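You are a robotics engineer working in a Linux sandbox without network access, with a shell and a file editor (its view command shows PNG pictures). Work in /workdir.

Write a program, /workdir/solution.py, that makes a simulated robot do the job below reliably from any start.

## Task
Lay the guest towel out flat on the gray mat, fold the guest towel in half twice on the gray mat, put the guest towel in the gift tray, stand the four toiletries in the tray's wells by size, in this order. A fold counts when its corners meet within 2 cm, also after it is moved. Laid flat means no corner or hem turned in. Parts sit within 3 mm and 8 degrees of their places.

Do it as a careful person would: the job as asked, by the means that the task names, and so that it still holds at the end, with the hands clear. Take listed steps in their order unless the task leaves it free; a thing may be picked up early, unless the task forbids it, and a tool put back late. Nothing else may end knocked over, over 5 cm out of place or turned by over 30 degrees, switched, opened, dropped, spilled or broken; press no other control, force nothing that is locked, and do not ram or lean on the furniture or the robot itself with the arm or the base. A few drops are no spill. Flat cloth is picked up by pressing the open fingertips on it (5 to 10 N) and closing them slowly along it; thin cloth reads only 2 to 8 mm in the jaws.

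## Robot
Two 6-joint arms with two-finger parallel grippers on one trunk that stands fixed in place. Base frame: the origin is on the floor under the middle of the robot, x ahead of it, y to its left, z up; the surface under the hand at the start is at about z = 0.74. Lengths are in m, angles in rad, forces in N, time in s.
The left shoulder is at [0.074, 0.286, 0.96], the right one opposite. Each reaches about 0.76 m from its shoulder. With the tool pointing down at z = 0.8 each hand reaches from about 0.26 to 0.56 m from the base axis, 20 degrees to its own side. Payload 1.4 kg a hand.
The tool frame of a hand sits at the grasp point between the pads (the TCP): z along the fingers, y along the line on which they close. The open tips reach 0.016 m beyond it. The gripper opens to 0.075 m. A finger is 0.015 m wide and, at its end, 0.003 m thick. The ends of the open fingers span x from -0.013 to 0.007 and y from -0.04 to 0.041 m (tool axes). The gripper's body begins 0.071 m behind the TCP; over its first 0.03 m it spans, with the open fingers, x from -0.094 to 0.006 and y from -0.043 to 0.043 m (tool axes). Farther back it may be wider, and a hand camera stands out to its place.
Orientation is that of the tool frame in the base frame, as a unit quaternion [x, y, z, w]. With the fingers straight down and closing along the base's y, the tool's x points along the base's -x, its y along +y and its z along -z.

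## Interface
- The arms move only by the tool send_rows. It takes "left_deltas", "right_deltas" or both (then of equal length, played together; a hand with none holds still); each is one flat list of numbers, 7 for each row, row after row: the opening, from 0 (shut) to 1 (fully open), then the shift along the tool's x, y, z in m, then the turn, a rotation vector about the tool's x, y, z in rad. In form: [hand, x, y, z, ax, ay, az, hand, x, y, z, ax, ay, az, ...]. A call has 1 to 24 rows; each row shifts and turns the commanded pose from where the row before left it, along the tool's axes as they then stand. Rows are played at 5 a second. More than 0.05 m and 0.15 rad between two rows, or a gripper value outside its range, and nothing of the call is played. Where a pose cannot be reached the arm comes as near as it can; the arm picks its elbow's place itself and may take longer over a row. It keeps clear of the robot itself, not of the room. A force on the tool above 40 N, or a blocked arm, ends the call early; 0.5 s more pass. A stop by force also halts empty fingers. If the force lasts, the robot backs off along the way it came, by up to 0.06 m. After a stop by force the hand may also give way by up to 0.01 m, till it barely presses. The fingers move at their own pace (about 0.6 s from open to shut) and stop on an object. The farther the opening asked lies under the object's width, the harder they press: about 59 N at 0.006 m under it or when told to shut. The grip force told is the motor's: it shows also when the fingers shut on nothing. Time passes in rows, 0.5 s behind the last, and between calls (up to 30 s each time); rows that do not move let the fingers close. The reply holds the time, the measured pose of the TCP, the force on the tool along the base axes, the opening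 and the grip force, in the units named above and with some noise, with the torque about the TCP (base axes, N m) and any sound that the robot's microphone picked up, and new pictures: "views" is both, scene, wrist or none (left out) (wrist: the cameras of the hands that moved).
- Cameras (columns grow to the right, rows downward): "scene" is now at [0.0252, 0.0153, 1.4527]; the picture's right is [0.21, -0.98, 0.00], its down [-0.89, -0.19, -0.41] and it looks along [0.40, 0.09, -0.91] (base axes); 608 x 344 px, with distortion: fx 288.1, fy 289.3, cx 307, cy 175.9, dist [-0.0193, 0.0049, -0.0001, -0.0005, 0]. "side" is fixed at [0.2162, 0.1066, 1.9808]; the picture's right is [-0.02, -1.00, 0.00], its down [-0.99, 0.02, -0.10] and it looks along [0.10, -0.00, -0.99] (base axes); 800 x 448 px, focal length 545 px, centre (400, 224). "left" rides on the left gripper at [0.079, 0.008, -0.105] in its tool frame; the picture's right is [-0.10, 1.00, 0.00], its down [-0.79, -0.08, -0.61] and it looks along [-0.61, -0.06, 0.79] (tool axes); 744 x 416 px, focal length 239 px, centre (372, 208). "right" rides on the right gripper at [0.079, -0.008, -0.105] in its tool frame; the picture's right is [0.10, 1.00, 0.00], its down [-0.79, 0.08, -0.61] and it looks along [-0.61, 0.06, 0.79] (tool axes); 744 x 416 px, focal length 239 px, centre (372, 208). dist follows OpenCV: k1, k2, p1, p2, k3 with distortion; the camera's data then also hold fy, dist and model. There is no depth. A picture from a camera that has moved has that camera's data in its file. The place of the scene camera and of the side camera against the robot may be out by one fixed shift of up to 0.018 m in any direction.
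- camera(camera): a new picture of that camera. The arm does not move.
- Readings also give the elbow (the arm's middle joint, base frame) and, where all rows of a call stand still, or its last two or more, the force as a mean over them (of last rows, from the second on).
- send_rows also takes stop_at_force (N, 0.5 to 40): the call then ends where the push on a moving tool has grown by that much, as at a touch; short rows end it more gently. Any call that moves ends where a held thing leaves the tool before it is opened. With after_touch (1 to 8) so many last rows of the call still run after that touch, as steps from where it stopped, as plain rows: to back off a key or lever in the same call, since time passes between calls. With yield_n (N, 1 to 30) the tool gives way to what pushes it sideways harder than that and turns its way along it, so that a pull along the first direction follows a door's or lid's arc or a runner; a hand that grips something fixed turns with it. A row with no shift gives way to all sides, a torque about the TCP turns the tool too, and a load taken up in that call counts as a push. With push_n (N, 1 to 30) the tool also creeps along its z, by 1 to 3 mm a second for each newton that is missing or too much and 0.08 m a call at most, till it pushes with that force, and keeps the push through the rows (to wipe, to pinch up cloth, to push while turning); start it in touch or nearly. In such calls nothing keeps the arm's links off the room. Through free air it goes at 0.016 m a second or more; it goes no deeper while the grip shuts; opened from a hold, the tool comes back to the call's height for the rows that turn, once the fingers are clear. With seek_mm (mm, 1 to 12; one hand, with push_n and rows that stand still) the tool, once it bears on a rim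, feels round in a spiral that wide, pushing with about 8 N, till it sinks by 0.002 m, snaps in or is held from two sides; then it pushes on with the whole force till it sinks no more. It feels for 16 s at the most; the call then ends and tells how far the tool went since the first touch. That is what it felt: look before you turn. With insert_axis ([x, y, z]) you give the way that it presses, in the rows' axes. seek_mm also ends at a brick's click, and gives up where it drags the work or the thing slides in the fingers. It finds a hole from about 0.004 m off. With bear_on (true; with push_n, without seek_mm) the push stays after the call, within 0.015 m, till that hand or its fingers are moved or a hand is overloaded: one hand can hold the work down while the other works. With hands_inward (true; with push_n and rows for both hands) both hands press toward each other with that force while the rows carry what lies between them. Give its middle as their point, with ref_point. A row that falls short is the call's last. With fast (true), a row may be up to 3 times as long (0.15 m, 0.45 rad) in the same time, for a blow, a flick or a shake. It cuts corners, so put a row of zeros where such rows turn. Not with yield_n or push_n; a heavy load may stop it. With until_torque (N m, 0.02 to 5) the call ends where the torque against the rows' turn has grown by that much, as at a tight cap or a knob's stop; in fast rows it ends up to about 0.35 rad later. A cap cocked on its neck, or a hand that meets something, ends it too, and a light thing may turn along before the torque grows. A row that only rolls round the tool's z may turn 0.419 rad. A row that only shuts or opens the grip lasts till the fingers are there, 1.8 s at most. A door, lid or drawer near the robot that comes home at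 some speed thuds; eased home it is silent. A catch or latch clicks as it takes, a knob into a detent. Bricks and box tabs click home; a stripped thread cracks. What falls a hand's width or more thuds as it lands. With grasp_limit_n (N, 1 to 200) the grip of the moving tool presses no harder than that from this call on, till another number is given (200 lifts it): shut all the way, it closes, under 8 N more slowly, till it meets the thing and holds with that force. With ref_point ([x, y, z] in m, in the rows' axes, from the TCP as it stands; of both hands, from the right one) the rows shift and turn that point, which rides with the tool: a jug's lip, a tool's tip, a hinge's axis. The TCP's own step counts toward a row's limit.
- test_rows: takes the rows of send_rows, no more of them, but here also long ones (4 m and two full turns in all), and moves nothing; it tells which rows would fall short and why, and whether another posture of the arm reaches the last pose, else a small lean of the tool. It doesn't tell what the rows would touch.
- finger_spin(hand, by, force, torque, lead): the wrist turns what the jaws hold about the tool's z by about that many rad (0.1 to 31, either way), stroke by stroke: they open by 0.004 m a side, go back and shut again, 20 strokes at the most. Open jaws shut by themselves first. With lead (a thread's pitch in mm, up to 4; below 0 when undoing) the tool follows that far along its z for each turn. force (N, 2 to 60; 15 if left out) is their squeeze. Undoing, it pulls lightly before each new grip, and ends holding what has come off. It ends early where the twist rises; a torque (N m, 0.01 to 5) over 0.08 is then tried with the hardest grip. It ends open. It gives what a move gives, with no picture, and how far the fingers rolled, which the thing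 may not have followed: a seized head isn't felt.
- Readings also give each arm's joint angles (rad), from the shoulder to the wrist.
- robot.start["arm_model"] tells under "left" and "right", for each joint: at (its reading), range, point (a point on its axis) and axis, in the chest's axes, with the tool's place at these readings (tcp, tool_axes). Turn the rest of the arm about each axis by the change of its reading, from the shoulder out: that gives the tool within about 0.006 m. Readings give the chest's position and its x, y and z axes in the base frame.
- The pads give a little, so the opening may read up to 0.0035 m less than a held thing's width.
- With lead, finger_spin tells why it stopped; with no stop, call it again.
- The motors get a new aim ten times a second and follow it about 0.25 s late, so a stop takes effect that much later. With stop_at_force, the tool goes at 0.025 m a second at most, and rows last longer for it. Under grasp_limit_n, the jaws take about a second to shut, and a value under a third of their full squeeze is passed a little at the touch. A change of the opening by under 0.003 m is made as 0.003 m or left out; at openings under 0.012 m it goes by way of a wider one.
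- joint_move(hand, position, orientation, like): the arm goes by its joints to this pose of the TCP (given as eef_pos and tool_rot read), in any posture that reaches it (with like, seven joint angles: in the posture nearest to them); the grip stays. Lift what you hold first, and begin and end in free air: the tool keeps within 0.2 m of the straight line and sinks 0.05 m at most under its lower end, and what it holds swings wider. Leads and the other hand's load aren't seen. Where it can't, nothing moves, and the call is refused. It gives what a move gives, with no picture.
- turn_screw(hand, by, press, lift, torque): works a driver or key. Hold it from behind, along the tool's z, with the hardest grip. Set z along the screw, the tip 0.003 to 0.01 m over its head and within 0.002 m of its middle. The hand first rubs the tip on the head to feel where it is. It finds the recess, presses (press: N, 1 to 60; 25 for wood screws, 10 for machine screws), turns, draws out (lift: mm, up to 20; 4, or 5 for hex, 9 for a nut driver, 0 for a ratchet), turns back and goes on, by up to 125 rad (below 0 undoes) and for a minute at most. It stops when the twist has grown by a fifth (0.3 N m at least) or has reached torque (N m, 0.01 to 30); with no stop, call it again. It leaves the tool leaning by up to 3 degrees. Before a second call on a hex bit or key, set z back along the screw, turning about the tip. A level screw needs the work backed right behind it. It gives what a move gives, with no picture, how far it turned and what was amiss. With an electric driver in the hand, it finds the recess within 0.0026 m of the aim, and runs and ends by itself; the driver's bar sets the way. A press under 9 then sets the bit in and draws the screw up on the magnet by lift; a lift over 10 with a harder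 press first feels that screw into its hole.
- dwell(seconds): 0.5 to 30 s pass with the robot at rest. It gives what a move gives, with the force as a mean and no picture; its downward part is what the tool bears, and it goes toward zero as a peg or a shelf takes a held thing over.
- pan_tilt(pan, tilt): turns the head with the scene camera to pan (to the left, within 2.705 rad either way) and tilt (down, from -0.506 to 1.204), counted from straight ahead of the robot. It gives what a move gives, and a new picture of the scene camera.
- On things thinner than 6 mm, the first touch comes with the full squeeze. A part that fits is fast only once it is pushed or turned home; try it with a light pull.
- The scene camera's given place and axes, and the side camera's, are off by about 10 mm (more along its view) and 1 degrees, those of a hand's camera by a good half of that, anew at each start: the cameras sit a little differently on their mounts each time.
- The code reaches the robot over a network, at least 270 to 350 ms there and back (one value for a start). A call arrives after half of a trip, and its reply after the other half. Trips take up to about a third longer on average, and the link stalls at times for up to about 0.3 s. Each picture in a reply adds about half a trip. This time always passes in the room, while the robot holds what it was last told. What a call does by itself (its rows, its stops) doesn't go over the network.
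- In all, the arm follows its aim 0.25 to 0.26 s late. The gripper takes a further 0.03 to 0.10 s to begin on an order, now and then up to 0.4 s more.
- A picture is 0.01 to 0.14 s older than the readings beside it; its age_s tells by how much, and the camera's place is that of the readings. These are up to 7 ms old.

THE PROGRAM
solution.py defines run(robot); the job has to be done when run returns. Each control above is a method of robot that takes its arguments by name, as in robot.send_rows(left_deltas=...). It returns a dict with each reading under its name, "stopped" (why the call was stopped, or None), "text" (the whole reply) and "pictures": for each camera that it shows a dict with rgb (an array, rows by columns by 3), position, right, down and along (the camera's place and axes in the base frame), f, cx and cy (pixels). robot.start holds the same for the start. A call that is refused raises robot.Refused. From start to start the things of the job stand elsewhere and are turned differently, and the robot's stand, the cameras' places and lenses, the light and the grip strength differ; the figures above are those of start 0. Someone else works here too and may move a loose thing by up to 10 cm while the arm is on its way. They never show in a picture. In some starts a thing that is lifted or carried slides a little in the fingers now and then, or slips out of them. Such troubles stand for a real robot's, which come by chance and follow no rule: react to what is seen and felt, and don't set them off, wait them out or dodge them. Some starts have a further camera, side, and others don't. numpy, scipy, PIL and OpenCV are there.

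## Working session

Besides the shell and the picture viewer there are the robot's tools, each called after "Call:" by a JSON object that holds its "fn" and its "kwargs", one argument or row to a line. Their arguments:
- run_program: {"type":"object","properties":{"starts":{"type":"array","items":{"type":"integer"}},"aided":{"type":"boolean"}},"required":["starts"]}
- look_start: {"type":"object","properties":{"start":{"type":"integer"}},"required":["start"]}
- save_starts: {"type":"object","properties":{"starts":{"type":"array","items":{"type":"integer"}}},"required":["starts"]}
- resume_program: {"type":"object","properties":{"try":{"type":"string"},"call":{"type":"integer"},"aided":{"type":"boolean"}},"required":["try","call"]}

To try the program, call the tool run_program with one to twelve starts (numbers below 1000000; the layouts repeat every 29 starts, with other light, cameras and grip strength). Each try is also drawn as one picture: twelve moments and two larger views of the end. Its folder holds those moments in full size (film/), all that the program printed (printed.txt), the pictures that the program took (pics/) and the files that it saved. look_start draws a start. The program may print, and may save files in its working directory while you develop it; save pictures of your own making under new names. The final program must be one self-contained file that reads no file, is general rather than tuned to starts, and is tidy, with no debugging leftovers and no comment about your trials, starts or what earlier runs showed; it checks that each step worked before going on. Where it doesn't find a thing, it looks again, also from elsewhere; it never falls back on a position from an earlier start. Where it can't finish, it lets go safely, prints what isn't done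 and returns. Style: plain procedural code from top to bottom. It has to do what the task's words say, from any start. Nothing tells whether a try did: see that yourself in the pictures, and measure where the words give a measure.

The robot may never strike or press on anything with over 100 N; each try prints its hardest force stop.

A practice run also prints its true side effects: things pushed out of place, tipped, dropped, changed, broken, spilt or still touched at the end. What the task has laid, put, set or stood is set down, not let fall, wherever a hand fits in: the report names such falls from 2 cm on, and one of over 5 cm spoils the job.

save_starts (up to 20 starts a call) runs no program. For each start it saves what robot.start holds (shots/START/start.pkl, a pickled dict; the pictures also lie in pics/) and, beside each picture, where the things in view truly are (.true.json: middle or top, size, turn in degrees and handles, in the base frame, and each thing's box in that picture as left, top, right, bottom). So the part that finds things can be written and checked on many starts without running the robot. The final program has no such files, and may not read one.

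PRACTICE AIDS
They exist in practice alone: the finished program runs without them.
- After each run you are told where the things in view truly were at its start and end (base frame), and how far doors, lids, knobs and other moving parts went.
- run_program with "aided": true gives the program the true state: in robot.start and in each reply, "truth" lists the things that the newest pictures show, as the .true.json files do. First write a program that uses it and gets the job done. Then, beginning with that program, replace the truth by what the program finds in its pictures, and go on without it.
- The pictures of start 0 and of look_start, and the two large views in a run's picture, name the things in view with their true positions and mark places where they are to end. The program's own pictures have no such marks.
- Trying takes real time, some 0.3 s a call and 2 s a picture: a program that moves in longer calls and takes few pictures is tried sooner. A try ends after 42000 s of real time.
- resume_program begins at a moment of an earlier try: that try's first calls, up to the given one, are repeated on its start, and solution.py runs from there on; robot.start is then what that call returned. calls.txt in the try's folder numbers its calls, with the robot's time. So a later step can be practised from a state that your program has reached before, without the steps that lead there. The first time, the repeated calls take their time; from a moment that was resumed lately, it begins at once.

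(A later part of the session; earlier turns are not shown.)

```bash
cd /workdir; cat src/l_main.py src/x20.py src/dev.py
```

```text
# ---------------------------------------------------------------- the job

def look_around():
    """Learn how the robot stands, and where mat, tray, board and toiletries are; returns whether the mat and the tray showed."""
    if not any(survey() and state["tray"] is not None for _ in range(3)):
        return False
    note_tray(state["tray"])
    for view in other_views():
        board = find_board(view, state["tray"])
        if board is not None:
            state["solids"]["board"] = board, BOARD_HALF, 0.0, BOARD_TOP
            break
    return True


def folded_outline(size, facing, thick):
    """The folded towel's rim, pose and half size, and whether it is a rectangle of about this size."""
    rim, _ = towel_outline(thick)
    pose, half = packet_pose(rim, facing)
    log("packet", pose, half, round(area(rim) / (4 * half.prod()), 2))
    return rim, pose, half, np.abs(half - size).max() < 0.016 and area(rim) > 3.3 * half.prod()


def stack_span(stack):
    """How far apart the corners that a look has shown lie; a top layer that isn't smooth may hide more."""
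    return np.inf if stack is None or stack[1] < 0.8 else widest(stack[0])


def packet_stack(pose, half):
    return peek_at_stack(from_frame(half, pose), ray(pose[2] + np.array([0, np.pi / 2])), ground(pose[:2]) + 0.018)


def packet_home():
    """The pose at which the left hand opens the folded towel best."""
    place = state["place"]
    return np.append(from_frame([0.085, max(0.29 - place[1], -0.07)], place), place[2] - np.pi / 2)


def push_packet(pose, goal):
    if slide(pose[:2], goal[:2] - pose[:2], wrap(goal[2] - pose[2])):
        state["open"] = goal[2]; state["expect"] = goal


def fold_once(lies):
    """Lay the towel flat and fold it in half. Like the steps that follow, this returns how the towel then lies."""
    take_stock(set())
    state["place"] = work_place()
    rim = lay_flat(lies)
    log("FLAT" if rim is not None else "NOT FLAT"); dev_variant(1)
    return "anyhow" if rim is None else "halved" if first_fold(rim) else "unhandy"


def fold_again():
    """Push the strip to where the left hand folds it best, check its corners, and fold it a second time."""
    place = state["place"]
    for pushed in (False, True):
        rim, _, _, regular = folded_outline(STRIP_HALF, place[2] - np.pi / 2, 0.008)
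        dev_strip()
        near_left, near_right, far_right, far_left = corners = corners_of(rim)
        state["corners"] = far_left
        if not regular:
            return "askew"
        spare = MAT[1] - 0.012 - in_frame(corners, state["mat"])[:, 1].max()
        leftward = np.clip(max(0.2 - far_right[1], 0.06 - room_around(corners).min()), 0, 0.12)
        shift = from_frame([np.clip(-in_frame(near_left, place)[0], -0.04, 0.03), min(leftward, spare)], place) - place[:2]
        if pushed or length(shift) < 0.025:
            break
        slide((near_left + far_left) / 2 + unit(far_right - far_left) * 0.06, shift)
    along = unit(far_right - far_left)
    for near, far, outward in ((near_right, far_right, along), (near_left, far_left, -along)) if spent() < 0.75 else ():
        stack = peek_at_stack(far, np.array([left_of(along), outward]), MAT_TOP + 0.009)
        log("STRIP", round(length(far - near), 4), round(stack_span(stack), 4))
        if length(far - near) > V["width1"] or stack is not None and stack_span(stack) > V["meet1"]:
            return "askew"
    state["open"] = heading(along); dev_variant(2)
    return "folded" if second_fold(rim) else "halved"


def check_fold():
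    """See whether the corners meet on the mat; a top layer that falls short is first stroked out."""
    for stroked in (False, True):
        _, pose, half, regular = folded_outline(PACKET_HALF, state["open"], 0.016)
        tw("after stroke" if stroked else "fold2")
        state["corners"] = from_frame(half, pose)
        if not regular:
            return "halved"
        stack = packet_stack(pose, half)
        log("FOLD", round(stack_span(stack), 4), stack)
        if stack_span(stack) < V["meet2"] or spent() > 0.75:
            return "ready"
        if stroked or stack_span(stack) > 0.04 or stack[0][0, 0] > stack[0][:, 0].max() - 0.012:
            break
        stroke("left", from_frame(half - [0.12, 0.028], pose), from_frame(half - [-0.005, 0.028], pose), 0.027)
    return "askew"


def put_in_tray():
    """Carry the folded towel into the tray; where it lies awkwardly for that, it is first pushed and turned on the mat."""
    take_stock(set()); dev_variant(3)
    for pushed in (False, True):
        rim, pose, half, regular = folded_outline(PACKET_HALF, state["open"], 0.016)
        if not regular:
            return "anyhow"
        if pushed: tw("after slide")
        options = landings(half, tray_poses(half), FLOOR)
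        cost, hand, grip, end = plan_carry(pose, half, options)
        log("plan", round(cost, 2), round(options[0][0], 2))
        goal, better = (pose, cost) if pushed or cost < options[0][0] + 0.8 else handy_pose(pose, half, options)
        if better > cost - 0.4:
            break
        push_packet(pose, goal)
    state["expect"] = end["pose"]
    return "in the tray" if cost < 16 and carry_packet(rim, hand, grip, end) else "folded"


def check_in_tray():
    """See whether the towel lies within the tray's compartment with its corners together; if they aren't, take it out again."""
    for pushed in (False, True):
        rim, pose, half, regular = folded_outline(PACKET_HALF, state["open"], 0.016)
        tw("after nudge" if pushed else "after tray")
        if not regular or ground(pose[:2]) < FLOOR:
            return "anyhow"
        local = in_frame(rim, state["tray"]) - COMPARTMENT
        low, high = np.percentile(local, [2, 98], axis=0)
        log("lies", in_frame(pose, state["expect"]), wrap(pose[2] - state["expect"][2]), low + COMPARTMENT_HALF, COMPARTMENT_HALF - high)
        out = np.maximum(high, -low) > COMPARTMENT_HALF + 0.004
        if pushed or not out.any():
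            break
        slide(pose[:2], from_frame(-out.astype(float) * (low + high) / 2, state["tray"]) - state["tray"][:2])
    stack = packet_stack(pose, half)
    log("TRAY", round(stack_span(stack), 4), stack)
    if stack_span(stack) < V["meet3"]:
        return "done"
    if spent() > 0.75:
        return "uneven"
    goals = [packet_home() + change for change in ([0, 0, 0], [0.04, 0, -np.pi / 2], [0.04, -0.06, -np.pi / 2])]
    goals = [goal for goal in goals if room_around(goal[:2]) > 0.11] or goals[:1]
    cost, hand, grip, end = plan_carry(pose, half, landings(half, goals, MAT_TOP))
    state["expect"] = end["pose"]
    state["corners"] = from_frame(half, end["pose"])
    return "anyhow" if cost > 16 else "askew" if carry_packet(rim, hand, grip, end) else "in the tray"


def fold_towel():
    """Work the towel from step to step, going back where one hasn't worked; returns how it lies in the end."""
    steps = {"halved": fold_again, "folded": check_fold, "ready": put_in_tray, "in the tray": check_in_tray}
    lies, passed = "heaped", []
    while lies not in ("done", "uneven") and spent() < 1:
        if dev_stop(lies): break
        if lies in steps and passed.count(lies) < 3:
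            passed.append(lies)
            lies = steps[lies]()
        else:
            lies, passed = fold_once("askew" if lies in steps else lies), []
        log("STATE", lies)
        let_go()
    return lies


def do_job():
    """Do the steps in their order; returns what isn't done."""
    if not look_around():
        return "the mat or the tray wasn't found, so nothing is done"
    state["berth"] = 0.015
    lies = fold_towel()
    if lies not in ("done", "uneven"):
        return "the towel isn't folded and in the tray, and the toiletries aren't in their wells"
    state["berth"], state["solids"]["towel"] = 0.0, None
    note_tray(state["tray"])
    undone = [f"the {name} isn't in its well" for name in stand_toiletries()]
    return ", ".join(["the folded towel's corners don't meet"] * (lies == "uneven") + undone)


def run(robot):
    begin(robot)
    try:
        undone = do_job()
    except (robot.Refused, LookupError) as trouble:
        undone = f"the job was given up ({trouble})"
    let_go()
    park(HANDS)
    print("Not done: " + undone if undone else "Done.")

DEV_VIEWS,DEV_SCENE,DEV_BOTH=None,None,None
V=dict(limit=6000,end=1250,brush=0.024,slack=0.008,glide=-0.002,flap1=dict(left=0.037,right=0.0365),width1=0.134,meet1=0.0165,
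       squeeze=5.5,across2=-0.010,short2=0.007,meet2=0.026,
       inset3=0.045,depth3=0.05,cant3=0.75,force3=6.5,drag3=0.01,squeeze3=12,widen3=0.02,meet3=0.0,aside3=-0.011,yaw3=0.05)
COUNT={}
def now(): return state['reply']['time_s']
def fake(): return 'fake' in os.getcwd()
def spent(): return 1.01*(now()>V['end'])
def dev_stop(lies): return False
def dev_strip(): tw('fold1')
def dev_stack(found,corner,axes,cost): tw('peek'); log('stack',None if found is None else (np.round(corner+found[0]@axes,4).tolist(),round(float(found[1]),2)),axes.tolist(),round(cost,2))
def dev_variant(stage):
    v=startno()//29%12; k=COUNT[stage]=COUNT.get(stage,v-1)+1
    if stage==1: V.update(slack=(0.008,0.004)[(k+v//2)%2])
    if stage==3: V.update(squeeze3=(12,8)[k%2])
    if stage<4: log(V)
real_look_around,job=look_around,run
def look_around():
    if fake(): survey(); truth_solids(); return True
    ok=real_look_around(); log('survey',ok,state.get('mat'),state.get('tray'),true_thing('gift tray'),state['solids'].get('board')); state['late']=V['end']+60
    return ok
if 'fake' in os.getcwd():
    def take_stock(s): return s
def run(robot):
    try: job(Spy(robot))
    except Exception:
        import traceback; log('ERROR',traceback.format_exc()); print(traceback.format_exc()[-300:])

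# ---- DEV
import os, pickle, time as _time
np.set_printoptions(precision=4,suppress=True,linewidth=200)
def startno(): return int(os.getcwd().split('start')[-1].split('_')[0])
def log(*a):
    with open('log.txt','a') as f: print(f"[{state['reply']['time_s']:.0f}]" if state else '',*a,file=f)
class Spy:
    def __init__(s,robot):
        os.makedirs('pics',exist_ok=True); s.r=robot; s.start=robot.start; s.Refused=robot.Refused; s.seen=set(os.listdir('pics')); s.n=0; s.t0=_time.time(); s.truth=robot.start.get('truth'); s.known={}; s.note(s.truth)
        s.rec('start',{},robot.start,sorted(f for f in s.seen if f.endswith('png')))
    def note(s,t):
        for th in (t if isinstance(t,list) else t['things']) if t else []:
            if 'centre' in th: s.known[th['name']]=th
    def rec(s,name,kw,r,files):
        d={k:v for k,v in r.items() if k!='pictures'}
        d['pictures']={c:{k:v for k,v in p.items() if k!='rgb'} for c,p in (r.get('pictures') or {}).items()}
        with open('trace.pkl','ab') as f: pickle.dump(dict(n=s.n,call=name,kw=kw,reply=d,files=files,real=_time.time()-s.t0,aim=dict(state.get('aim',{})),mount=dict(state.get('mount',{})),st={k:state.get(k) for k in ('error','head','cast','mat','mount','tray','solids','things')}),f)
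    def __getattr__(s,name):
        fn=getattr(s.r,name)
        def call(**kw):
            r=fn(**kw); s.n+=1
            now=set(os.listdir('pics')); files=sorted(f for f in now-s.seen if f.endswith('png')); s.seen=now
            s.rec(name,kw,r,files)
            if r.get('truth'): s.truth=r['truth']; s.note(s.truth)
            hs=[h for h in HANDS if h+'_deltas' in kw]
            with open('log.txt','a') as f:
                print(f"  #{s.n} t={r.get('time_s')} real={_time.time()-s.t0:.0f} {name}",{k:(len(v)//7 if 'deltas' in k else v) for k,v in kw.items()},
                  *[f"{h[0]} {r[h+'_eef_pos']} F{r[h+'_ft_force']} w{r[h+'_grip_width']} g{r[h+'_finger_force']}" for h in hs if h+'_eef_pos' in r],(r.get('stopped') or '')[:90],['NOTE '+l[:170] for l in r['text'].split('\n') if 'out of reach' in l or 'leant' in l or 'sound' in l or 'thud' in l] or '',files,file=f)
            return r
        return call
def true_thing(name): return state['robot'].known.get(name)
def tw(tag=''):
    T=true_thing('guest towel')
    if T is None: log(tag,'no towel'); return state.get('T')
    c=np.array(T['own_corners']); state['T']=c
    log(tag,'TOWEL',c.tolist(),'open',T['lies_open'],'top',T['top_z'],'edges',np.round(np.linalg.norm(c-np.roll(c,-1,0),axis=1),3),'diag',np.round(np.linalg.norm(c[:2]-c[2:],axis=1),3))
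    return c
def truth_solids():
    t,b=true_thing('gift tray'),true_thing('black prep board')
    if t: state['tray']=np.array([*t['centre'][:2],np.radians(t['yaw'])]); state['solids'].update(tray_solids(state['tray']))
    state['solids']['board']=(np.array([*b['centre'][:2],np.radians(b['yaw']+90)]) if b else state['mat']+[-0.01,-0.28,0],BOARD_HALF,0,BOARD_TOP)
    for k in ['hand cream pot','bath salts tube','rose oil vial','balm stick']:
        t=true_thing(k)
        if t: state['solids'][k]=(np.array([*t['centre'][:2],0]),np.zeros(2),max(t['size'][:2])/2,t['foot_top_z'][1])
def next_job():
    import json,fcntl
    with open('/workdir/tmp/queue.json','r+') as f:
        fcntl.flock(f,fcntl.LOCK_EX); q=json.load(f); job=q.pop(0); f.seek(0); f.truncate(); json.dump(q,f)
    return job
def restore(run):
    t=state['reply']['time_s']; tr=[]
    with open(f'/workdir/runs/{run}/trace.pkl','rb') as f:
        while True:
            try: tr.append(pickle.load(f))
            except EOFError: break
    k=min(range(len(tr)-1),key=lambda k:abs((tr[k]['reply'].get('time_s') or -9)-t))
    state.update({a:b for a,b in tr[k+1]['st'].items() if b is not None}); state['aim']=tr[k+1]['aim']
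    state['sent']={h:reading_for(h,*state['aim'][h]) for h in HANDS}
    state['jaw']={h:(0.0 if grip_width(h)<0.015 else min(grip_width(h),JAW)) for h in HANDS}
    for e in tr[:k+1]: state['robot'].note(e['reply'].get('truth'))
    log('restored',run,tr[k]['n'],t,tr[k]['reply']['time_s'])
def play(legs,**k):
    return move({h:[l[h] for l in legs] for h in legs[0]},**k)
NAMES={'pot':'hand cream pot','tube':'bath salts tube','vial':'rose oil vial','balm':'balm stick'}
def off_truth(name,foot,axes):
    t=true_thing(NAMES[name])
    return 'no truth' if t is None else f"off {np.round((foot+axes[:,2]*TOILETRIES[name][4]/2-t['centre'])*1000,1)} tilt {np.degrees(np.arccos(min(axes[2,2],1))):.0f}/{t['tilt']}"
def truth_in_well(name):
    t,y=true_thing(NAMES[name]),true_thing('gift tray')
    if t is None or y is None: return 'no truth'
    return f"TRUE {np.round((t['centre'][:2]-from_frame([WELL_LINE,WELLS[name][0]],np.array([*y['centre'][:2],np.radians(y['yaw'])])))*1000,1)} z {t['foot_top_z'][0]} tilt {t['tilt']}"
def true_pair(a,b):
    if state.get('T') is None: return '??'
    return ''.join('ABCD'[d.argmin()] if d.min()<0.02 else '-' for d in [length(state['T'][:,:2]-p) for p in (a,b)])
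def dev_late(): return state['reply']['time_s']>state.get('late',1e9)
```

```bash
cd /workdir; cat src/h_cloth.py
```

```text
# ---------------------------------------------------------------- gripping cloth

DEPTH, INSET, LAYER = 0.026, 0.02, 0.0036
DICE = np.random.default_rng(0)
TURNS = np.stack(np.meshgrid(np.linspace(-1, 1, 9), np.arange(-18, 19) * 0.05, [0, 0.2, 0.45]), -1).reshape(-1, 3)


def clamp(edge_at, inward, side, depth=DEPTH, layers=1, play=0.3, floor=MAT_TOP):
    """A grip on an edge: one fingertip pins the cloth, on this side of the yaw, and the other scoops the edge up."""
    rise = LAYER * layers
    return dict(spot=edge_at + inward * depth, inward=inward, side=side, depth=depth, layers=layers, rise=rise, floor=floor,
                yaw=heading(inward) - side * np.pi / 2, tilt=0.0, play=play, kind="clamp", jaw=min(depth + 0.01 + 0.6 * rise, JAW))


def landing(edge_at, inward, side, depth=DEPTH, layers=1, floor=MAT_TOP, play=0.3):
    """A grip as it sets its edge down: only the pinning fingertip touches."""
    return {**clamp(edge_at, inward, side, depth, layers, play, floor), "kind": "landing"}


def nip(outer, inward, side, jaw, floor):
    """A grip on all four layers from above: both fingertips draw them up into a ridge."""
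    return {**clamp(outer, inward, side, jaw / 2, 4, 0.1, floor), "kind": "nip", "jaw": jaw}


def clamp_pose(grip, jaw, yaw, tilt, lean):
    """The fingertips' middle and the hand's angles when a grip has closed to this opening."""
    jaw = jaw * (grip["kind"] != "nip")
    cant = {"clamp": np.arcsin(grip["rise"] / max(jaw, 0.008 + 1.1 * grip["rise"])), "landing": -0.12, "nip": 0.0}[grip["kind"]] - lean
    place = grip["spot"] - grip["side"] * left_of(ray(yaw)) * jaw * np.cos(cant)[..., None] / 2
    height = grip["floor"] + grip["rise"] - jaw * np.sin(cant) / 2 + 0.005 * np.abs(np.sin(tilt))
    return at(place, height), np.stack([yaw, grip["side"] * cant, tilt], -1)


def clamp_step(grip, jaw, shift, rows=1):
    tip, angles = clamp_pose(grip, max(jaw, 0.004 + grip["rise"]), *grip["turn"])
    return tip_step(tip + shift, grip_axes(angles), jaw, rows)


def fit_turn(hand, grip):
    """Choose the yaw, tilt and lean that reach and room allow for a grip; returns their cost."""
    def lack_of(turns):
        lack = 0.0
        for jaw in (grip["jaw"], 0.004 + grip["rise"]):
            tip, angles = clamp_pose(grip, jaw, *turns.T)
            axes = grip_axes(angles)
            pressed = tip - axes[..., 2] * TIP - UP * 0.006
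            lack = lack + shortfall(hand, tip, axes, jaw) + np.maximum(0.5 - reach_margin(hand, pressed, axes) / 0.09, 0)
        return lack
    allowed = ((TURNS[:, 2] == 0) | (grip["kind"] == "landing")) & (np.abs(TURNS[:, 1]) < (0.31 if grip["layers"] > 2 else 1))
    changes = TURNS[allowed] * [grip["play"], 1, 1] - [0, grip["tilt"], 0]
    options = changes + [grip["yaw"], grip["tilt"], 0]
    grip["turn"], cost = cheapest(options, length(changes * [2, 1, 0.8]), lack_of)
    return cost


def holding(hand, least=0.0008):
    return state["jaw"][hand] == 0 and grip_width(hand) > least


def press(hand, force, rows, highest):
    """Let the fingertips sink till they bear on what is under them, which is hardly higher than this."""
    down = {"insert_axis": (-state["aim"][hand][1][2]).tolist()} if abs(aimed_angles(hand)[2]) > 0.15 else {}
    for _ in range(3):
        move({hand: [step(rows=rows)]}, push_n=force, **down)
        if fingertip(hand)[2] < highest:
            break
    for _ in range(4):
        if state["reply"][hand + "_ft_force"][2] < 5:
            move({hand: [step(state["aim"][hand][0] - UP * 0.003), step(rows=2)]})


def lift_off(hand):
    move({hand: [step(state["aim"][hand][0] + UP * 0.02, rows=2), air_step(hand, aimed_tip(hand) + UP * 0.07, aimed_angles(hand), rows=2)]})


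def slide(spot, shift, spin=0.0):
    """Press on the cloth with the open fingertips and push it along, turning it about them; returns whether they got there."""
    options, level = [], ground(spot) + 0.004
    for hand in HANDS:
        wish = np.array([(bearing(hand, spot) + bearing(hand, spot + shift) - spin) / 2, 0.0, 0.0])
        angles, cost = eased(hand, at(spot, level), wish, JAW)
        last, more = eased(hand, at(spot + shift, level), angles + [spin, 0, 0], JAW)
        options.append((cost + more + 3 * (abs(angles[1]) + abs(last[1])) + length(spot - arm_base(hand)), hand, angles, last))
    cost, hand, angles, last = min(options, key=lambda option: option[0])
    log("slide", hand, round(cost, 2), spot, shift, spin, angles, last)
    park([other for other in HANDS if other != hand])
    if cost > 16 or not travel({hand: (at(spot, level + 0.055), angles)}, JAW):
        return False
    move({hand: [tip_step(at(spot, level + 0.03), grip_axes(angles), rows=3)]})
    press(hand, 6.5, 12, level + 0.018)
    log("pressed", fingertip(hand)[2] - level)
    there = move({hand: [tip_step(aimed_tip(hand) + at(shift, 0.0), grip_axes(last)), step(rows=2)]}, 0.012, push_n=6.5)
    lift_off(hand)
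    return there


def take(grips, rim, squeeze=200):
    """Grip the cloth where it lies as the rim tells, scooping deeper with each try; returns whether the hands hold it."""
    park([h for h in HANDS if h not in grips and not holding(h)])
    for least in (0.0022, 0.0016, 0.0012):
        if max(fit_turn(h, grip) for h, grip in grips.items()) > 14:
            return False
        poses = {h: clamp_pose(grip, grip["jaw"], *grip["turn"]) for h, grip in grips.items()}
        if not travel({h: (tip + UP * 0.06, angles) for h, (tip, angles) in poses.items()}, JAW, "wrist"):
            return False
        shifts, over, closing = {}, {}, {}
        for hand, grip in grips.items():
            stack = grip["floor"] + grip["rise"] - ground(grip["spot"])
            shifts[hand] = drift(seen(hand), rim, grip["spot"], 0.06 + 4 * stack, grip["floor"] + grip["rise"])
            log("drift", hand, shifts[hand], grip["turn"], grip["spot"])
            if shifts[hand] is None or fit_turn(hand, {**grip, "spot": grip["spot"] + shifts[hand]}) > 16:
                return False
            over[hand] = clamp_step(grip, grip["jaw"], at(shifts[hand], 0.007 + 0.65 * stack), 3)
        if not move({h: [leg] for h, leg in over.items()}):
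            return False
        settle({h: leg[:2] for h, leg in over.items()}, 0.002, 2)
        for hand, grip in grips.items():
            level = grip["floor"] + grip["rise"]
            press(hand, grip.get("force", 6.5), 8 + int((level - ground(grip["spot"])) / 0.004), level + 0.02)
            tip, angles = poses[hand]
            log("down", hand, fingertip(hand) - tip - at(shifts[hand], 0.0), grip_angles(measured(hand)[1]), state["reply"][hand + "_ft_force"])
            ease = 0.001 - 0.002 * ramp(length(tip[:2] - arm_base(hand)), 0.22, 0.32) + 0.0015 * (state["reply"][hand + "_ft_force"][2] > 18)
            sunk = aimed_tip(hand) - tip + at(-0.008 * ray(angles[0]) * np.sin(angles[2]), ease)
            closing[hand] = [clamp_step(grip, jaw, sunk) for jaw in np.arange(grip["jaw"], 0.0085 + grip["rise"], -0.004)]
            closing[hand] += [clamp_step(grip, 0.0, sunk + UP * 0.0003 * k) for k in range(4)]
        if grip["kind"] == "nip":
            move({hand: [step(jaw=0.026, rows=8)]}, push_n=8.0, grasp_limit_n=200)
            move({hand: [step(jaw=0.0, rows=3), step(rows=3)]}, views=DEV_VIEWS, grasp_limit_n=squeeze)
        else:
            for part, limit in ((slice(-4), 200), (slice(-4, None), squeeze)):
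                move({h: legs[part] for h, legs in closing.items()}, grasp_limit_n=limit)
                if grip["layers"] > 2 and "force" in (state["reply"]["stopped"] or ""):
                    return False
        for hand, grip in grips.items():
            if state["jaw"][hand] > 0 or state["reply"][hand + "_finger_force"] < min(25, 0.6 * squeeze):
                move({hand: [step(jaw=0.0), step(rows=2)]})
                log("squeeze", state["reply"][hand + "_finger_force"])
            log("closed", hand, fingertip(hand) - clamp_pose(grip, 0.004 + grip["rise"], *grip["turn"])[0] - at(shifts[hand], 0.0), grip_width(hand), state["reply"][hand + "_ft_force"])
            if holding(hand, least):
                grip["spot"] = grip["spot"] + shifts[hand]
            else:
                move({hand: [step(jaw=grip["jaw"], rows=4)]})
                grip["rise"] += 0.0018
        grips = {h: grip for h, grip in grips.items() if not holding(h)}
        if not grips:
            return True
    return False


def carry(tracks, speed=0.035, views=None):
    """Lead gripping hands along their tracks (fingertip place and wished angles); returns whether they still hold."""
    paths, before = {h: [] for h in tracks}, {h: (aimed_tip(h), aimed_angles(h)) for h in tracks}
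    for stops in zip(*tracks.values()):
        after = {h: (tip, unwound(h, tip, wish)) for h, (tip, wish) in zip(tracks, stops)}
        count = 1 + int(max(length(after[h][0] - before[h][0]) for h in tracks) / (2.01 * speed + 0.02))
        for hand in tracks:
            paths[hand] += [air_step(hand, *(a + (b - a) * k / count for a, b in zip(before[hand], after[hand])))
                            for k in range(1, count + 1)]
        before = after
    return move(paths, speed, views) and all(holding(h) for h in tracks)


def hover(grip, back, height, cant):
    """A track's stop over a grip's place, so far toward the cloth's body, with the fingers leaning that way."""
    yaw, tilt, lean = grip["turn"]
    return at(grip["spot"] + grip["inward"] * back, grip["floor"] + height), (yaw, grip["side"] * (cant - 1.5 * lean), tilt)


def laying(grip, hang, drag):
    """The track that brushes hanging cloth down, so that it lies flat behind its edge when that has come to a grip's place."""
    stops = [(hang + drag + 0.01, hang + 0.04, 0.15), (hang + drag - 0.025, hang, 0.25),
             (hang + drag - 0.08, hang - 0.045, 0.3), (0.025, 0.028 + grip["rise"], 0.3)]
    return [hover(grip, *stop) for stop in stops]


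def steady_tilt(hand, grip, track_of):
    """Give a grip the tilt that also serves the track that goes with it; returns what the two cost."""
    fit_turn(hand, grip)
    grip["tilt"] = grip["turn"][1]
    for tip, (yaw, cant, _) in track_of(grip):
        grip["tilt"] = eased(hand, tip, (yaw, cant, grip["tilt"]), 0.008)[0][2]
    cost = fit_turn(hand, grip)
    return cost + 0.5 * abs(grip["turn"][1]) + max(eased(hand, tip, wish, 0.008)[1] for tip, wish in track_of(grip))


def poise(grips, height=0.012):
    """Bring the held edges to rest so high over their places, in the posture in which they are set down."""
    over = {h: clamp_step(grip, 0.0, UP * height, 2) for h, grip in grips.items()}
    move({h: [leg] for h, leg in over.items()})
    settle({h: leg[:2] for h, leg in over.items()})


def set_down(grips, height=0.012, brush=0.0):
    """From their poise: pin the held edges, let them unroll, brush over them so far, and lift the hands off."""
    paths = {}
    for hand, grip in grips.items():
        (aim_p, aim_R), (p, R, _, _) = state["aim"][hand], clamp_step(grip, 0.0, UP * height)
        log("set", hand, measured(hand)[0] - p, grip["spot"], grip["turn"])
        off, twist = aim_p - p + UP * (0.001 * max(state["reply"][hand + "_ft_force"][2] - 18, 0) - 0.002), aim_R @ R.T
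        legs = [clamp_step(grip, 0.0, off, 4)]
        legs += [clamp_step(grip, jaw, off) for jaw in np.linspace(0.008 + grip["rise"], grip["jaw"], 8)]
        legs += [clamp_step(grip, grip["jaw"], off + UP * z, 2) for z in (0.0, V["brush"])]
        tip, angles = clamp_pose(grip, grip["jaw"], *grip["turn"])
        tip = tip + off - at(grip["inward"] * brush, 0.0)
        paths[hand] = [step(p, twist @ R, jaw, rows) for p, R, jaw, rows in legs]
        paths[hand] += [air_step(hand, tip + UP * z, angles, grip["jaw"], rows) for z, rows in ((V["brush"], 1 + int(brush / 0.01)), (0.04, 2), (0.07, 2))]
    move(paths)


def way_out(end, slope):
    """How far fingers that rise at a slope have to go back till the edge that they held has slid off."""
    return (end["depth"] + 0.028) / np.hypot(1, slope)


def slip_out(hand, end, drop, slope, widen):
    """Lower the slanted fingers so far, raise the upper one, and draw them out from under the edge that they hold."""
    p, R = state["aim"][hand]
    log("slip", fingertip(hand) - at(end["spot"], end["floor"]), grip_angles(measured(hand)[1]), grip_width(hand))
    jaw = max(grip_width(hand) + widen, 0.028)
    loose = p - UP * drop + R[:, 1] * np.sign(R[2, 1]) * (jaw - grip_width(hand)) / 2
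    move({hand: [step(p - UP * drop, rows=3), step(loose, jaw=jaw, rows=3), step(rows=2)]}, views=DEV_VIEWS)
    tw("opened")
    p = loose + at(-end["inward"], slope) * way_out(end, slope)
    move({hand: [step(p, rows=9), air_step(hand, p + R[:, 2] * TIP + UP * 0.05, aimed_angles(hand) * [1, 0.5, 1], jaw + 0.02, 3)]})


def stroke(hand, start, end, height):
    """Draw the trailing fingertips from one place to another, just above the cloth, which pushes humps out of it."""
    lying = landing(end, unit(start - end), 1 if np.cos(heading(end - start) + np.pi / 2 - bearing(hand, end)) > 0 else -1, 0.0)
    lying["turn"] = np.array([lying["yaw"], 0.0, 0.0])
    run = length(start - end)
    if travel({hand: hover(lying, run, height + 0.035, 0.3)}, 0.008):
        over = air_step(hand, *hover(lying, run, height + 0.008, 0.3), rows=3)
        move({hand: [over]})
        settle({hand: over[:2]})
        move({hand: [air_step(hand, *hover(lying, back, height, 0.3), rows=2) for back in np.linspace(run, 0, 5)]})
        log("stroked", fingertip(hand)[2] - MAT_TOP)
        move({hand: [air_step(hand, *hover(lying, 0.0, height + 0.05, 0.15))]})


def open_hands(hands):
    for hand in hands:
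        if state["jaw"][hand] < 0.025:
            move({hand: [air_step(hand, aimed_tip(hand) + UP * z, aimed_angles(hand), 0.04, 3) for z in (0.0, 0.06)]})


def let_go():
    """Trail whatever cloth the hands hold down onto the mat, and open them."""
    held = [h for h in HANDS if holding(h) and aimed_tip(h)[2] > 0.82]
    open_hands([h for h in HANDS if h not in held])
    if held:
        park([h for h in HANDS if h not in held])
        first = {"left": 0.15 if len(held) > 1 else -0.03, "right": -0.15 if len(held) > 1 else -0.08}
        carry({h: [(at(from_frame(stop, state["place"]), z), aimed_angles(h) * [1, 0, 0])
                   for stop, z in (([0.14, first[h]], 0.95), ([0.02, SIDE[h] * 0.15], 0.77))] for h in held})
        open_hands(held)


# ---------------------------------------------------------------- laying the towel flat

def room_around(points):
    """How far these places on the mat are from all that stands on it."""
    return np.min([box_distance(in_frame(points, pose), half) - rounding for pose, half, rounding, _ in state["solids"].values()], 0)


def work_place():
    """Where the flat towel lies best for both hands: the middle of its near hem, and the heading across it."""
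    mat, options = state["mat"], []
    near, edges = max(0.014 - MAT[0], 0.255 - mat[0]), box_points([0, -LONG / 2, 0], [SHORT, LONG / 2, 0], (9, 9, 1))[:, :2]
< truncated lines 271-346 >
... top = from_frame([0.13, LONG / 2 + 0.07], state["place"])
    anchor = anchor_for(middle if low else top)
    end = landing(from_frame([INSET, 0.0], anchor), left_of(ray(anchor[2])), -grip["side"] if low else 1, play=0.9)
    log("anchor", anchor, anchor[:2] - middle, fit_turn("left", end), end["turn"])
    start, first, last = aimed_tip("left")[:2], aimed_angles("left")[0], unwound("left", end["spot"], end["turn"])[0]
    if low:
        out, over = middle[0] + 0.09, min(anchor[1], middle[1] - 0.28)
        stops = [((start + [out, start[1] - 0.03]) / 2, 0.075), ([out, start[1] - 0.04], 0.1), ([out - 0.01, (start[1] + over) / 2 - 0.03], 0.1),
                 ([out - 0.04, over], 0.1), (from_frame([0.05, -0.005], anchor), 0.08)]
        yaws = np.linspace(first, last, 6)
    else:
        stops = [(start + (top - start) * run, z) for run, z in ((0.2, 0.14), (0.5, 0.26), (0.8, 0.37))] + [(top, 0.46)] * 6
        stops += [(top + (end["spot"] - top) * run, z) for run, z in ((0.06, 0.405), (0.26, 0.305), (0.55, 0.18), (0.85, 0.07))]
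        yaws = [first, (first + bearing("left", start)) / 2] + [bearing("left", xy) for xy, _ in stops[1:-1]] + [last]
    track = [(at(xy, CLOTH_TOP + z), (yaw, 0.0, 3.2 * max(z - 0.11, 0))) for (xy, z), yaw in zip([(start, 0.035)] + stops, yaws)]
    if not carry({"left": track + [hover(end, 0.01, 0.025, 0.2)]}, 0.03):
        return None
    move({"left": [clamp_step(end, 0.0, UP * 0.012, 3)]})
    set_down({"left": end})
    return anchor[:2]


def hem_pairs(rim, shown, corner):
    """Pairs of the rim's tips, in the rim's order, each with a doubt that they end a long hem.

    Where a corner is known to lie, its hems may still be gathered into pleats."""
    found, pairs = tips(rim, shown), []

    def run(a, b):
        return (b["index"] - a["index"]) % len(rim) * 0.002

    def short_hem(a, b):
        square = max(a["angle"], b["angle"]) < 1.95
        return square and 0.2 < length(b["at"] - a["at"]) < SHORT + 0.01 and 0.225 < run(a, b) < SHORT + 0.028 and bow(rim, a["at"], b["at"]) < 0.03
    for a in found:
        for b in found:
            chord = b["at"] - a["at"]
            known = corner is not None and min(length(tip["at"] - corner) for tip in (a, b)) < 0.07
            if 0.13 < length(chord) < LONG + 0.07 and run(a, b) < 0.5 and (known or not short_hem(a, b)):
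                beside = any(short_hem(c, a) or short_hem(b, c) for c in found)
                doubt = 4 * sum(max(tip["angle"] - 1.85, 0) for tip in (a, b)) - 0.7 * beside + (-0.5 if known else 0.9 * (corner is not None))
                doubt += (3 if known else 6 if beside else 20) * max(0.3 - run(a, b), 0)
                doubt += 12 * max(run(a, b) - 0.41, 0) + 15 * max(length(chord) - LONG, 0)
                aligned = a["on"] @ unit(chord), -b["back"] @ unit(chord)
                doubt += 4 * (1 - max(aligned))
                doubt += sum(4 * max(2.1 - c["angle"], 0) for c in found if 0 < run(a, c) < run(a, b))
                bulge = ((a["at"] - np.roll(rim, -a["index"], 0)[:int(run(a, b) / 0.002)]) @ left_of(unit(chord))).max()
                crossing = min(aligned) > 0.96 and max(a["angle"], b["angle"]) < 1.9 and 0.315 < length(chord) < LONG + 0.01
                pairs.append((min(doubt + 25 * max(bulge - 0.05, 0), 0.6 if crossing else np.inf), a, b))
    return pairs


def diagonals(rim, shown, corner):
    """Like hem_pairs, for the ends of a towel that has been trailed out by a corner. Spread by these, it shows its other corners."""
    ends = sorted(tips(rim, shown), key=lambda tip: length(tip["at"] - corner))
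    if len(ends) < 2 or length(ends[0]["at"] - corner) > 0.07 or length(ends[0]["at"] - ends[-1]["at"]) < 0.345:
        return []
    return [(-0.4 * ramp(length(a["at"] - b["at"]), 0.36, 0.41), a, b) for a, b in ((ends[0], ends[-1]), (ends[-1], ends[0]))]


def lean_apart(grips):
    """Lean hands that work close together away from each other."""
    for hand, other in (HANDS, HANDS[::-1]):
        across = grips[other]["spot"] - grips[hand]["spot"]
        grips[hand]["tilt"] = np.sign(across @ ray(grips[hand]["yaw"])) * np.clip((0.25 - length(across)) / 0.16, 0, 0.4)


def hem_grips(rim, a, b, near, inset, tucked):
    """Grips for both hands on the hem between two tips.

    What a straight hem lacks in length may be tucked in at one hand's end; that hand grips past the tuck, so that it falls open."""
    straight, tuck, grips = bow(rim, a["at"], b["at"]) < 0.025, LONG - length(a["at"] - b["at"]), {}
    for hand, tip in (("right", b if near else a), ("left", a if near else b)):
        past = straight and hand == tucked and 0.03 < tuck < 0.085
        wide = straight and tuck < (0.03 if tucked else 0.04) and (tip["angle"] < 1.62 or hand == "right")
        grips[hand] = corner_clamp(tip, tip is a, -1 if near else 1, min(tuck + 0.022, 0.085) if past else inset if wide else INSET)
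        grips[hand]["tuck"] = tuck * past
    if any(grip["tuck"] for grip in grips.values()):
        lean_apart(grips)
    return grips


def helpful_shift(rim, grips):
    """A shift of the towel that brings grips within the hands' reach and room, or None."""
    shifts = np.array([[0, 5], [0, -5], [-5, 0], [4, 0], [-4, 6], [-4, -6], [4, 6], [0, 10], [0, -10], [-9, 0], [-7, 9], [-7, -9]]) / 100
    for shift in shifts:
        if room_around(rim + shift).min() > min(room_around(rim).min(), 0.03) - 0.002 and (rim + shift)[:, 0].min() > 0.2:
            if all(fit_turn(h, {**grip, "spot": grip["spot"] + 0.8 * shift}) < 5 for h, grip in grips.items()):
                return shift
    return None


def long_hem(rim, pairs, far_doubt, inset, tucked):
    """Grips for both hands on the least doubtful pair of tips, or None, and the shift that the towel needs for them.

    A far doubt below zero doubts near hems."""
    pairs = [(doubt + max(far_doubt * np.sign(b["at"][1] - a["at"][1]), 0), a, b) for doubt, a, b in pairs]
    beyond = []
    for doubt, a, b in sorted((pair for pair in pairs if pair[0] < max(1.5, far_doubt - 0.5)), key=lambda pair: pair[0])[:4]:
        run = unit(b["at"] - a["at"])[1]
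        for near in [run < 0] + [run >= 0] * int(abs(run) < 0.45):
            grips = hem_grips(rim, a, b, near, inset, tucked)
            cost = sum(fit_turn(h, grip) for h, grip in grips.items())
            log("pair", true_pair(a["at"], b["at"]), round(doubt, 2), round(cost, 2), length(a["at"] - b["at"]), [g["inset"] for g in grips.values()], a["angle"], b["angle"])
            if cost < 11.2:
                return grips, None
            beyond.append(grips)
    for grips in beyond[:2]:
        shift = helpful_shift(rim, grips)
        if shift is not None:
            return grips, shift
    return None, None


def draw_along(rim, shift):
    """Shift a crumpled towel by its leading side, so that the rest follows."""
    spots, within = depths(rim)
    offsets = spots - rim.mean(0)
    slide(spots[np.argmax(offsets @ unit(shift) - 0.5 * np.abs(offsets @ left_of(unit(shift))) + 4 * np.minimum(within, 0.035)
                          - 2 * np.maximum(0.27 - spots[:, 0] - min(shift[0], 0), 0) + 2 * np.minimum(room_around(spots + shift), 0.06))], shift)


def take_anew(hand, grips):
    """Find a corner that has shifted in the hand's own picture, and grip it there."""
    grip = grips[hand]
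    if not travel({hand: (at(grip["spot"], 0.82), grip["turn"] * [1, 0, 0] + [0, 0, grip["turn"][1]])}, JAW, "wrist"):
        return False
    rim, shown = outline(seen(hand), grip["corner"], 0.11, 0.002)
    near = [] if rim is None else [tip for tip in tips(rim, shown) if length(tip["at"] - grip["corner"]) < 0.06]
    log("anew", hand, len(near))
    if near:
        grip.update(corner_clamp(min(near, key=lambda tip: tip["angle"]), grip["onward"], grip["side"], grip["inset"]), tilt=grip["tilt"])
    return bool(near) and take({hand: grip}, rim)


def take_both(grips, rim):
    """Grip a hem with both hands; where its ends lie close, the left one first draws its end out of the right one's way."""
    def taken(hands):
        return take({h: grips[h] for h in hands}, rim) or all(holding(h) or take_anew(h, grips) for h in hands)
    apart = grips["left"]["spot"] - grips["right"]["spot"]
    if length(apart) > 0.25 or any(grip["tuck"] for grip in grips.values()):
        return taken(HANDS)
    if not taken(["left"]):
        return False
    tip, angles = aimed_tip("left"), aimed_angles("left") * [1, 0, 1]
    aside = np.maximum(tip[:2] + unit(unit(apart) + [0, 1]) * (0.27 - length(apart)), [min(tip[0], state["place"][0]), -1])
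    return carry({"left": [(tip + UP * 0.025, angles), (at(aside, 0.79), angles)]}, 0.03) and taken(["right"])


def spread(held, slack):
    """With a long hem in both hands: hang the towel, draw the hem taut, and lay the towel down toward the robot.

    Laid slack, it keeps its far hem within reach."""
    place, hang, lifts = state["place"], SHORT - DEPTH, {}
    sideways = {h: SIDE[h] * (LONG / 2 - grip["inset"] - grip["tuck"] - 0.001) for h, grip in held.items()}
    for hand, grip in held.items():
        start, first = aimed_tip(hand), aimed_angles(hand) * [1, 0, 1]
        top, wish = from_frame([0.1, sideways[hand] - SIDE[hand] * 0.018], place), np.array([place[2] + np.pi / 2, 0, first[2]])
        lifts[hand] = [(at(start[:2] + (top - start[:2]) * run - grip["inward"] * back, max(MAT_TOP + z, start[2])), first + (wish - first) * run)
                       for run, back, z in ((0.0, 0.01, 0.025), (0.4, 0.035, 0.07), (0.8, 0.02, 0.18), (1, 0.0, 0.29), (1, 0.0, 0.29))]
    if not carry(lifts, 0.035, DEV_SCENE):
        return False
    sideways = {h: sideways[h] - SIDE[h] * 0.018 for h in HANDS}
    for stage in range(7):
        if stage:
            sideways = {h: sideways[h] + (SIDE[h] * 0.009 if stage < 3 else 0.018 * (h == "left")) for h in HANDS}
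            move({h: [air_step(h, at(from_frame([0.1, sideways[h]], place), lift[-1][0][2]), lift[-1][1], rows=2), step()]
                  for h, lift in lifts.items()})
        lacking = sideways["left"] - sideways["right"] - length(fingertip("left") - fingertip("right"))
        log("stretch", stage, lacking)
        if lacking > (0.014 if stage < 2 else 0.008) or not all(holding(h) for h in HANDS):
            sideways = {h: sideways[h] - SIDE[h] * max(lacking / 2 - 0.003, 0) for h in HANDS}
            break
    tw("hung1")
    grips = {h: landing(from_frame([0.0, sideways[h]], place), ray(place[2]), -1) for h in HANDS}
    lean_apart(grips)
    for drag in (-0.07,) if slack else (0.05, 0.035, 0.02, 0.005):
        costs = [steady_tilt(h, grip, lambda grip: laying(grip, hang, drag)) for h, grip in grips.items()]
        if max(costs) < 10:
            break
    log("spread", lacking, drag, costs, [g["turn"] for g in grips.values()])
    tracks = {h: laying(grip, hang, drag) for h, grip in grips.items()}
    if not carry({h: track[:1] * 4 + track[1:] for h, track in tracks.items()}, 0.028):
        return False
    poise(grips)
    set_down(grips)
    return True


def lay_flat(lies):
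    """Open the towel out until it lies flat at the work place; returns its rim, or None.

    It lies "heaped" as at the start, "askew" after a fold that hasn't worked, "unhandy" for the first fold, or "anyhow"."""
    best, spreads, stalled, swings, shifts, misses, corner, slack = 0.0, 0, 0, 0, 0, 0, None, False
    for attempt in range(45):
        rim, shown = towel_outline()
        tw("look")
        uneven, opened, middle = unevenness(rim, shown, np.array([SHORT, LONG])), area(rim) / (LONG * SHORT), rim.mean(0)
        astray = np.abs(in_frame(middle, state["place"]) - [SHORT / 2, 0]).max()
        log("uneven", uneven, opened, lies, spreads, stalled, round(astray, 3))
        on_mat = box_distance(in_frame(rim, state["mat"]), MAT).max() < 0.002
        if uneven.max() < 1 and astray < 0.04 and on_mat and (attempt or lies != "unhandy"):
            return rim
        if spent() > 1:
            break
        if misses > 2 or (room_around(rim) < -0.005).mean() > 0.35:
            fetch(rim)
            let_go()
            lies, misses, corner = "anyhow", 0, None
            continue
        if lies == "heaped" and not attempt:
            anchor = anchor_for(middle)[:2]
            crowded = max(0.3 - length(anchor - middle), 0) + max(0.055 - room_around(anchor), 0)
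            if crowded > 0.02:
                slide(middle, ray(state["place"][2] + np.pi / 2) * min(crowded + 0.01, 0.09))
                continue
        if opened > best + 0.03:
            best, stalled = opened, 0
        if spreads:
            far_doubt = -0.8 if stalled % 2 or opened < 0.66 and not stalled else 0.5
        else:
            far_doubt = 3.0 if lies == "heaped" and swings == 1 else 0.3
        pairs = hem_pairs(rim, shown, corner)
        if corner is not None and (lies != "heaped" or swings > 1):
            pairs = [(doubt + 20 * max(0.3 - length(a["at"] - b["at"]), 0), a, b) for doubt, a, b in pairs] + diagonals(rim, shown, corner)
        promising = opened > (0.31 if swings or lies == "anyhow" else 0.68) and stalled < 1 + 3 * ramp(best, 0.5, 0.9)
        tucked = (None, "right", "right", "left", "right", "left")[min(spreads, 4 + spreads % 2)]
        grips, shift = long_hem(rim, pairs, far_doubt, 0.045 + 0.02 * (stalled > 1), tucked) if promising else (None, None)
        if shift is not None and shifts < 2:
            draw_along(rim, shift)
            shifts, corner = shifts + 1, None if corner is None else corner + shift
            continue
        if grips and shift is None:
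            slack = not slack and stalled % 2 == 1 and opened > 0.7 and all(grip["side"] < 0 and not grip["tuck"] for grip in grips.values())
            log("slack", slack)
            done = take_both(grips, rim) and spread(grips, slack)
            spreads, stalled, corner = spreads + done, stalled + (not (slack and done)), None if done or stalled else corner
            if not done and holding("left") and not holding("right") and aimed_tip("left")[2] > 0.82:
                log("LOST")
                open_hands(["right"])
                park(["right"])
                corner = swing(grips["left"], middle, False)
                best, spreads, swings = 0.0, 0, swings + 1
        else:
            if lies == "askew" and not swings:
                grip = free_corner(rim, shown, state["corners"], 14, 0.7 * misses)
            else:
                grip = free_corner(rim, shown, middle if corner is None else corner, -8, 0.7 * (attempt > 1))
            corner = swing(grip, middle, lies == "heaped" and not swings) if grip and take({"left": grip}, rim) else None
            done = corner is not None
            best, spreads, swings = 0.0, 0, swings + done
        shifts, misses = 0, 0 if done else misses + 1
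        if not done: log("MISS")
        let_go()
    return None
```

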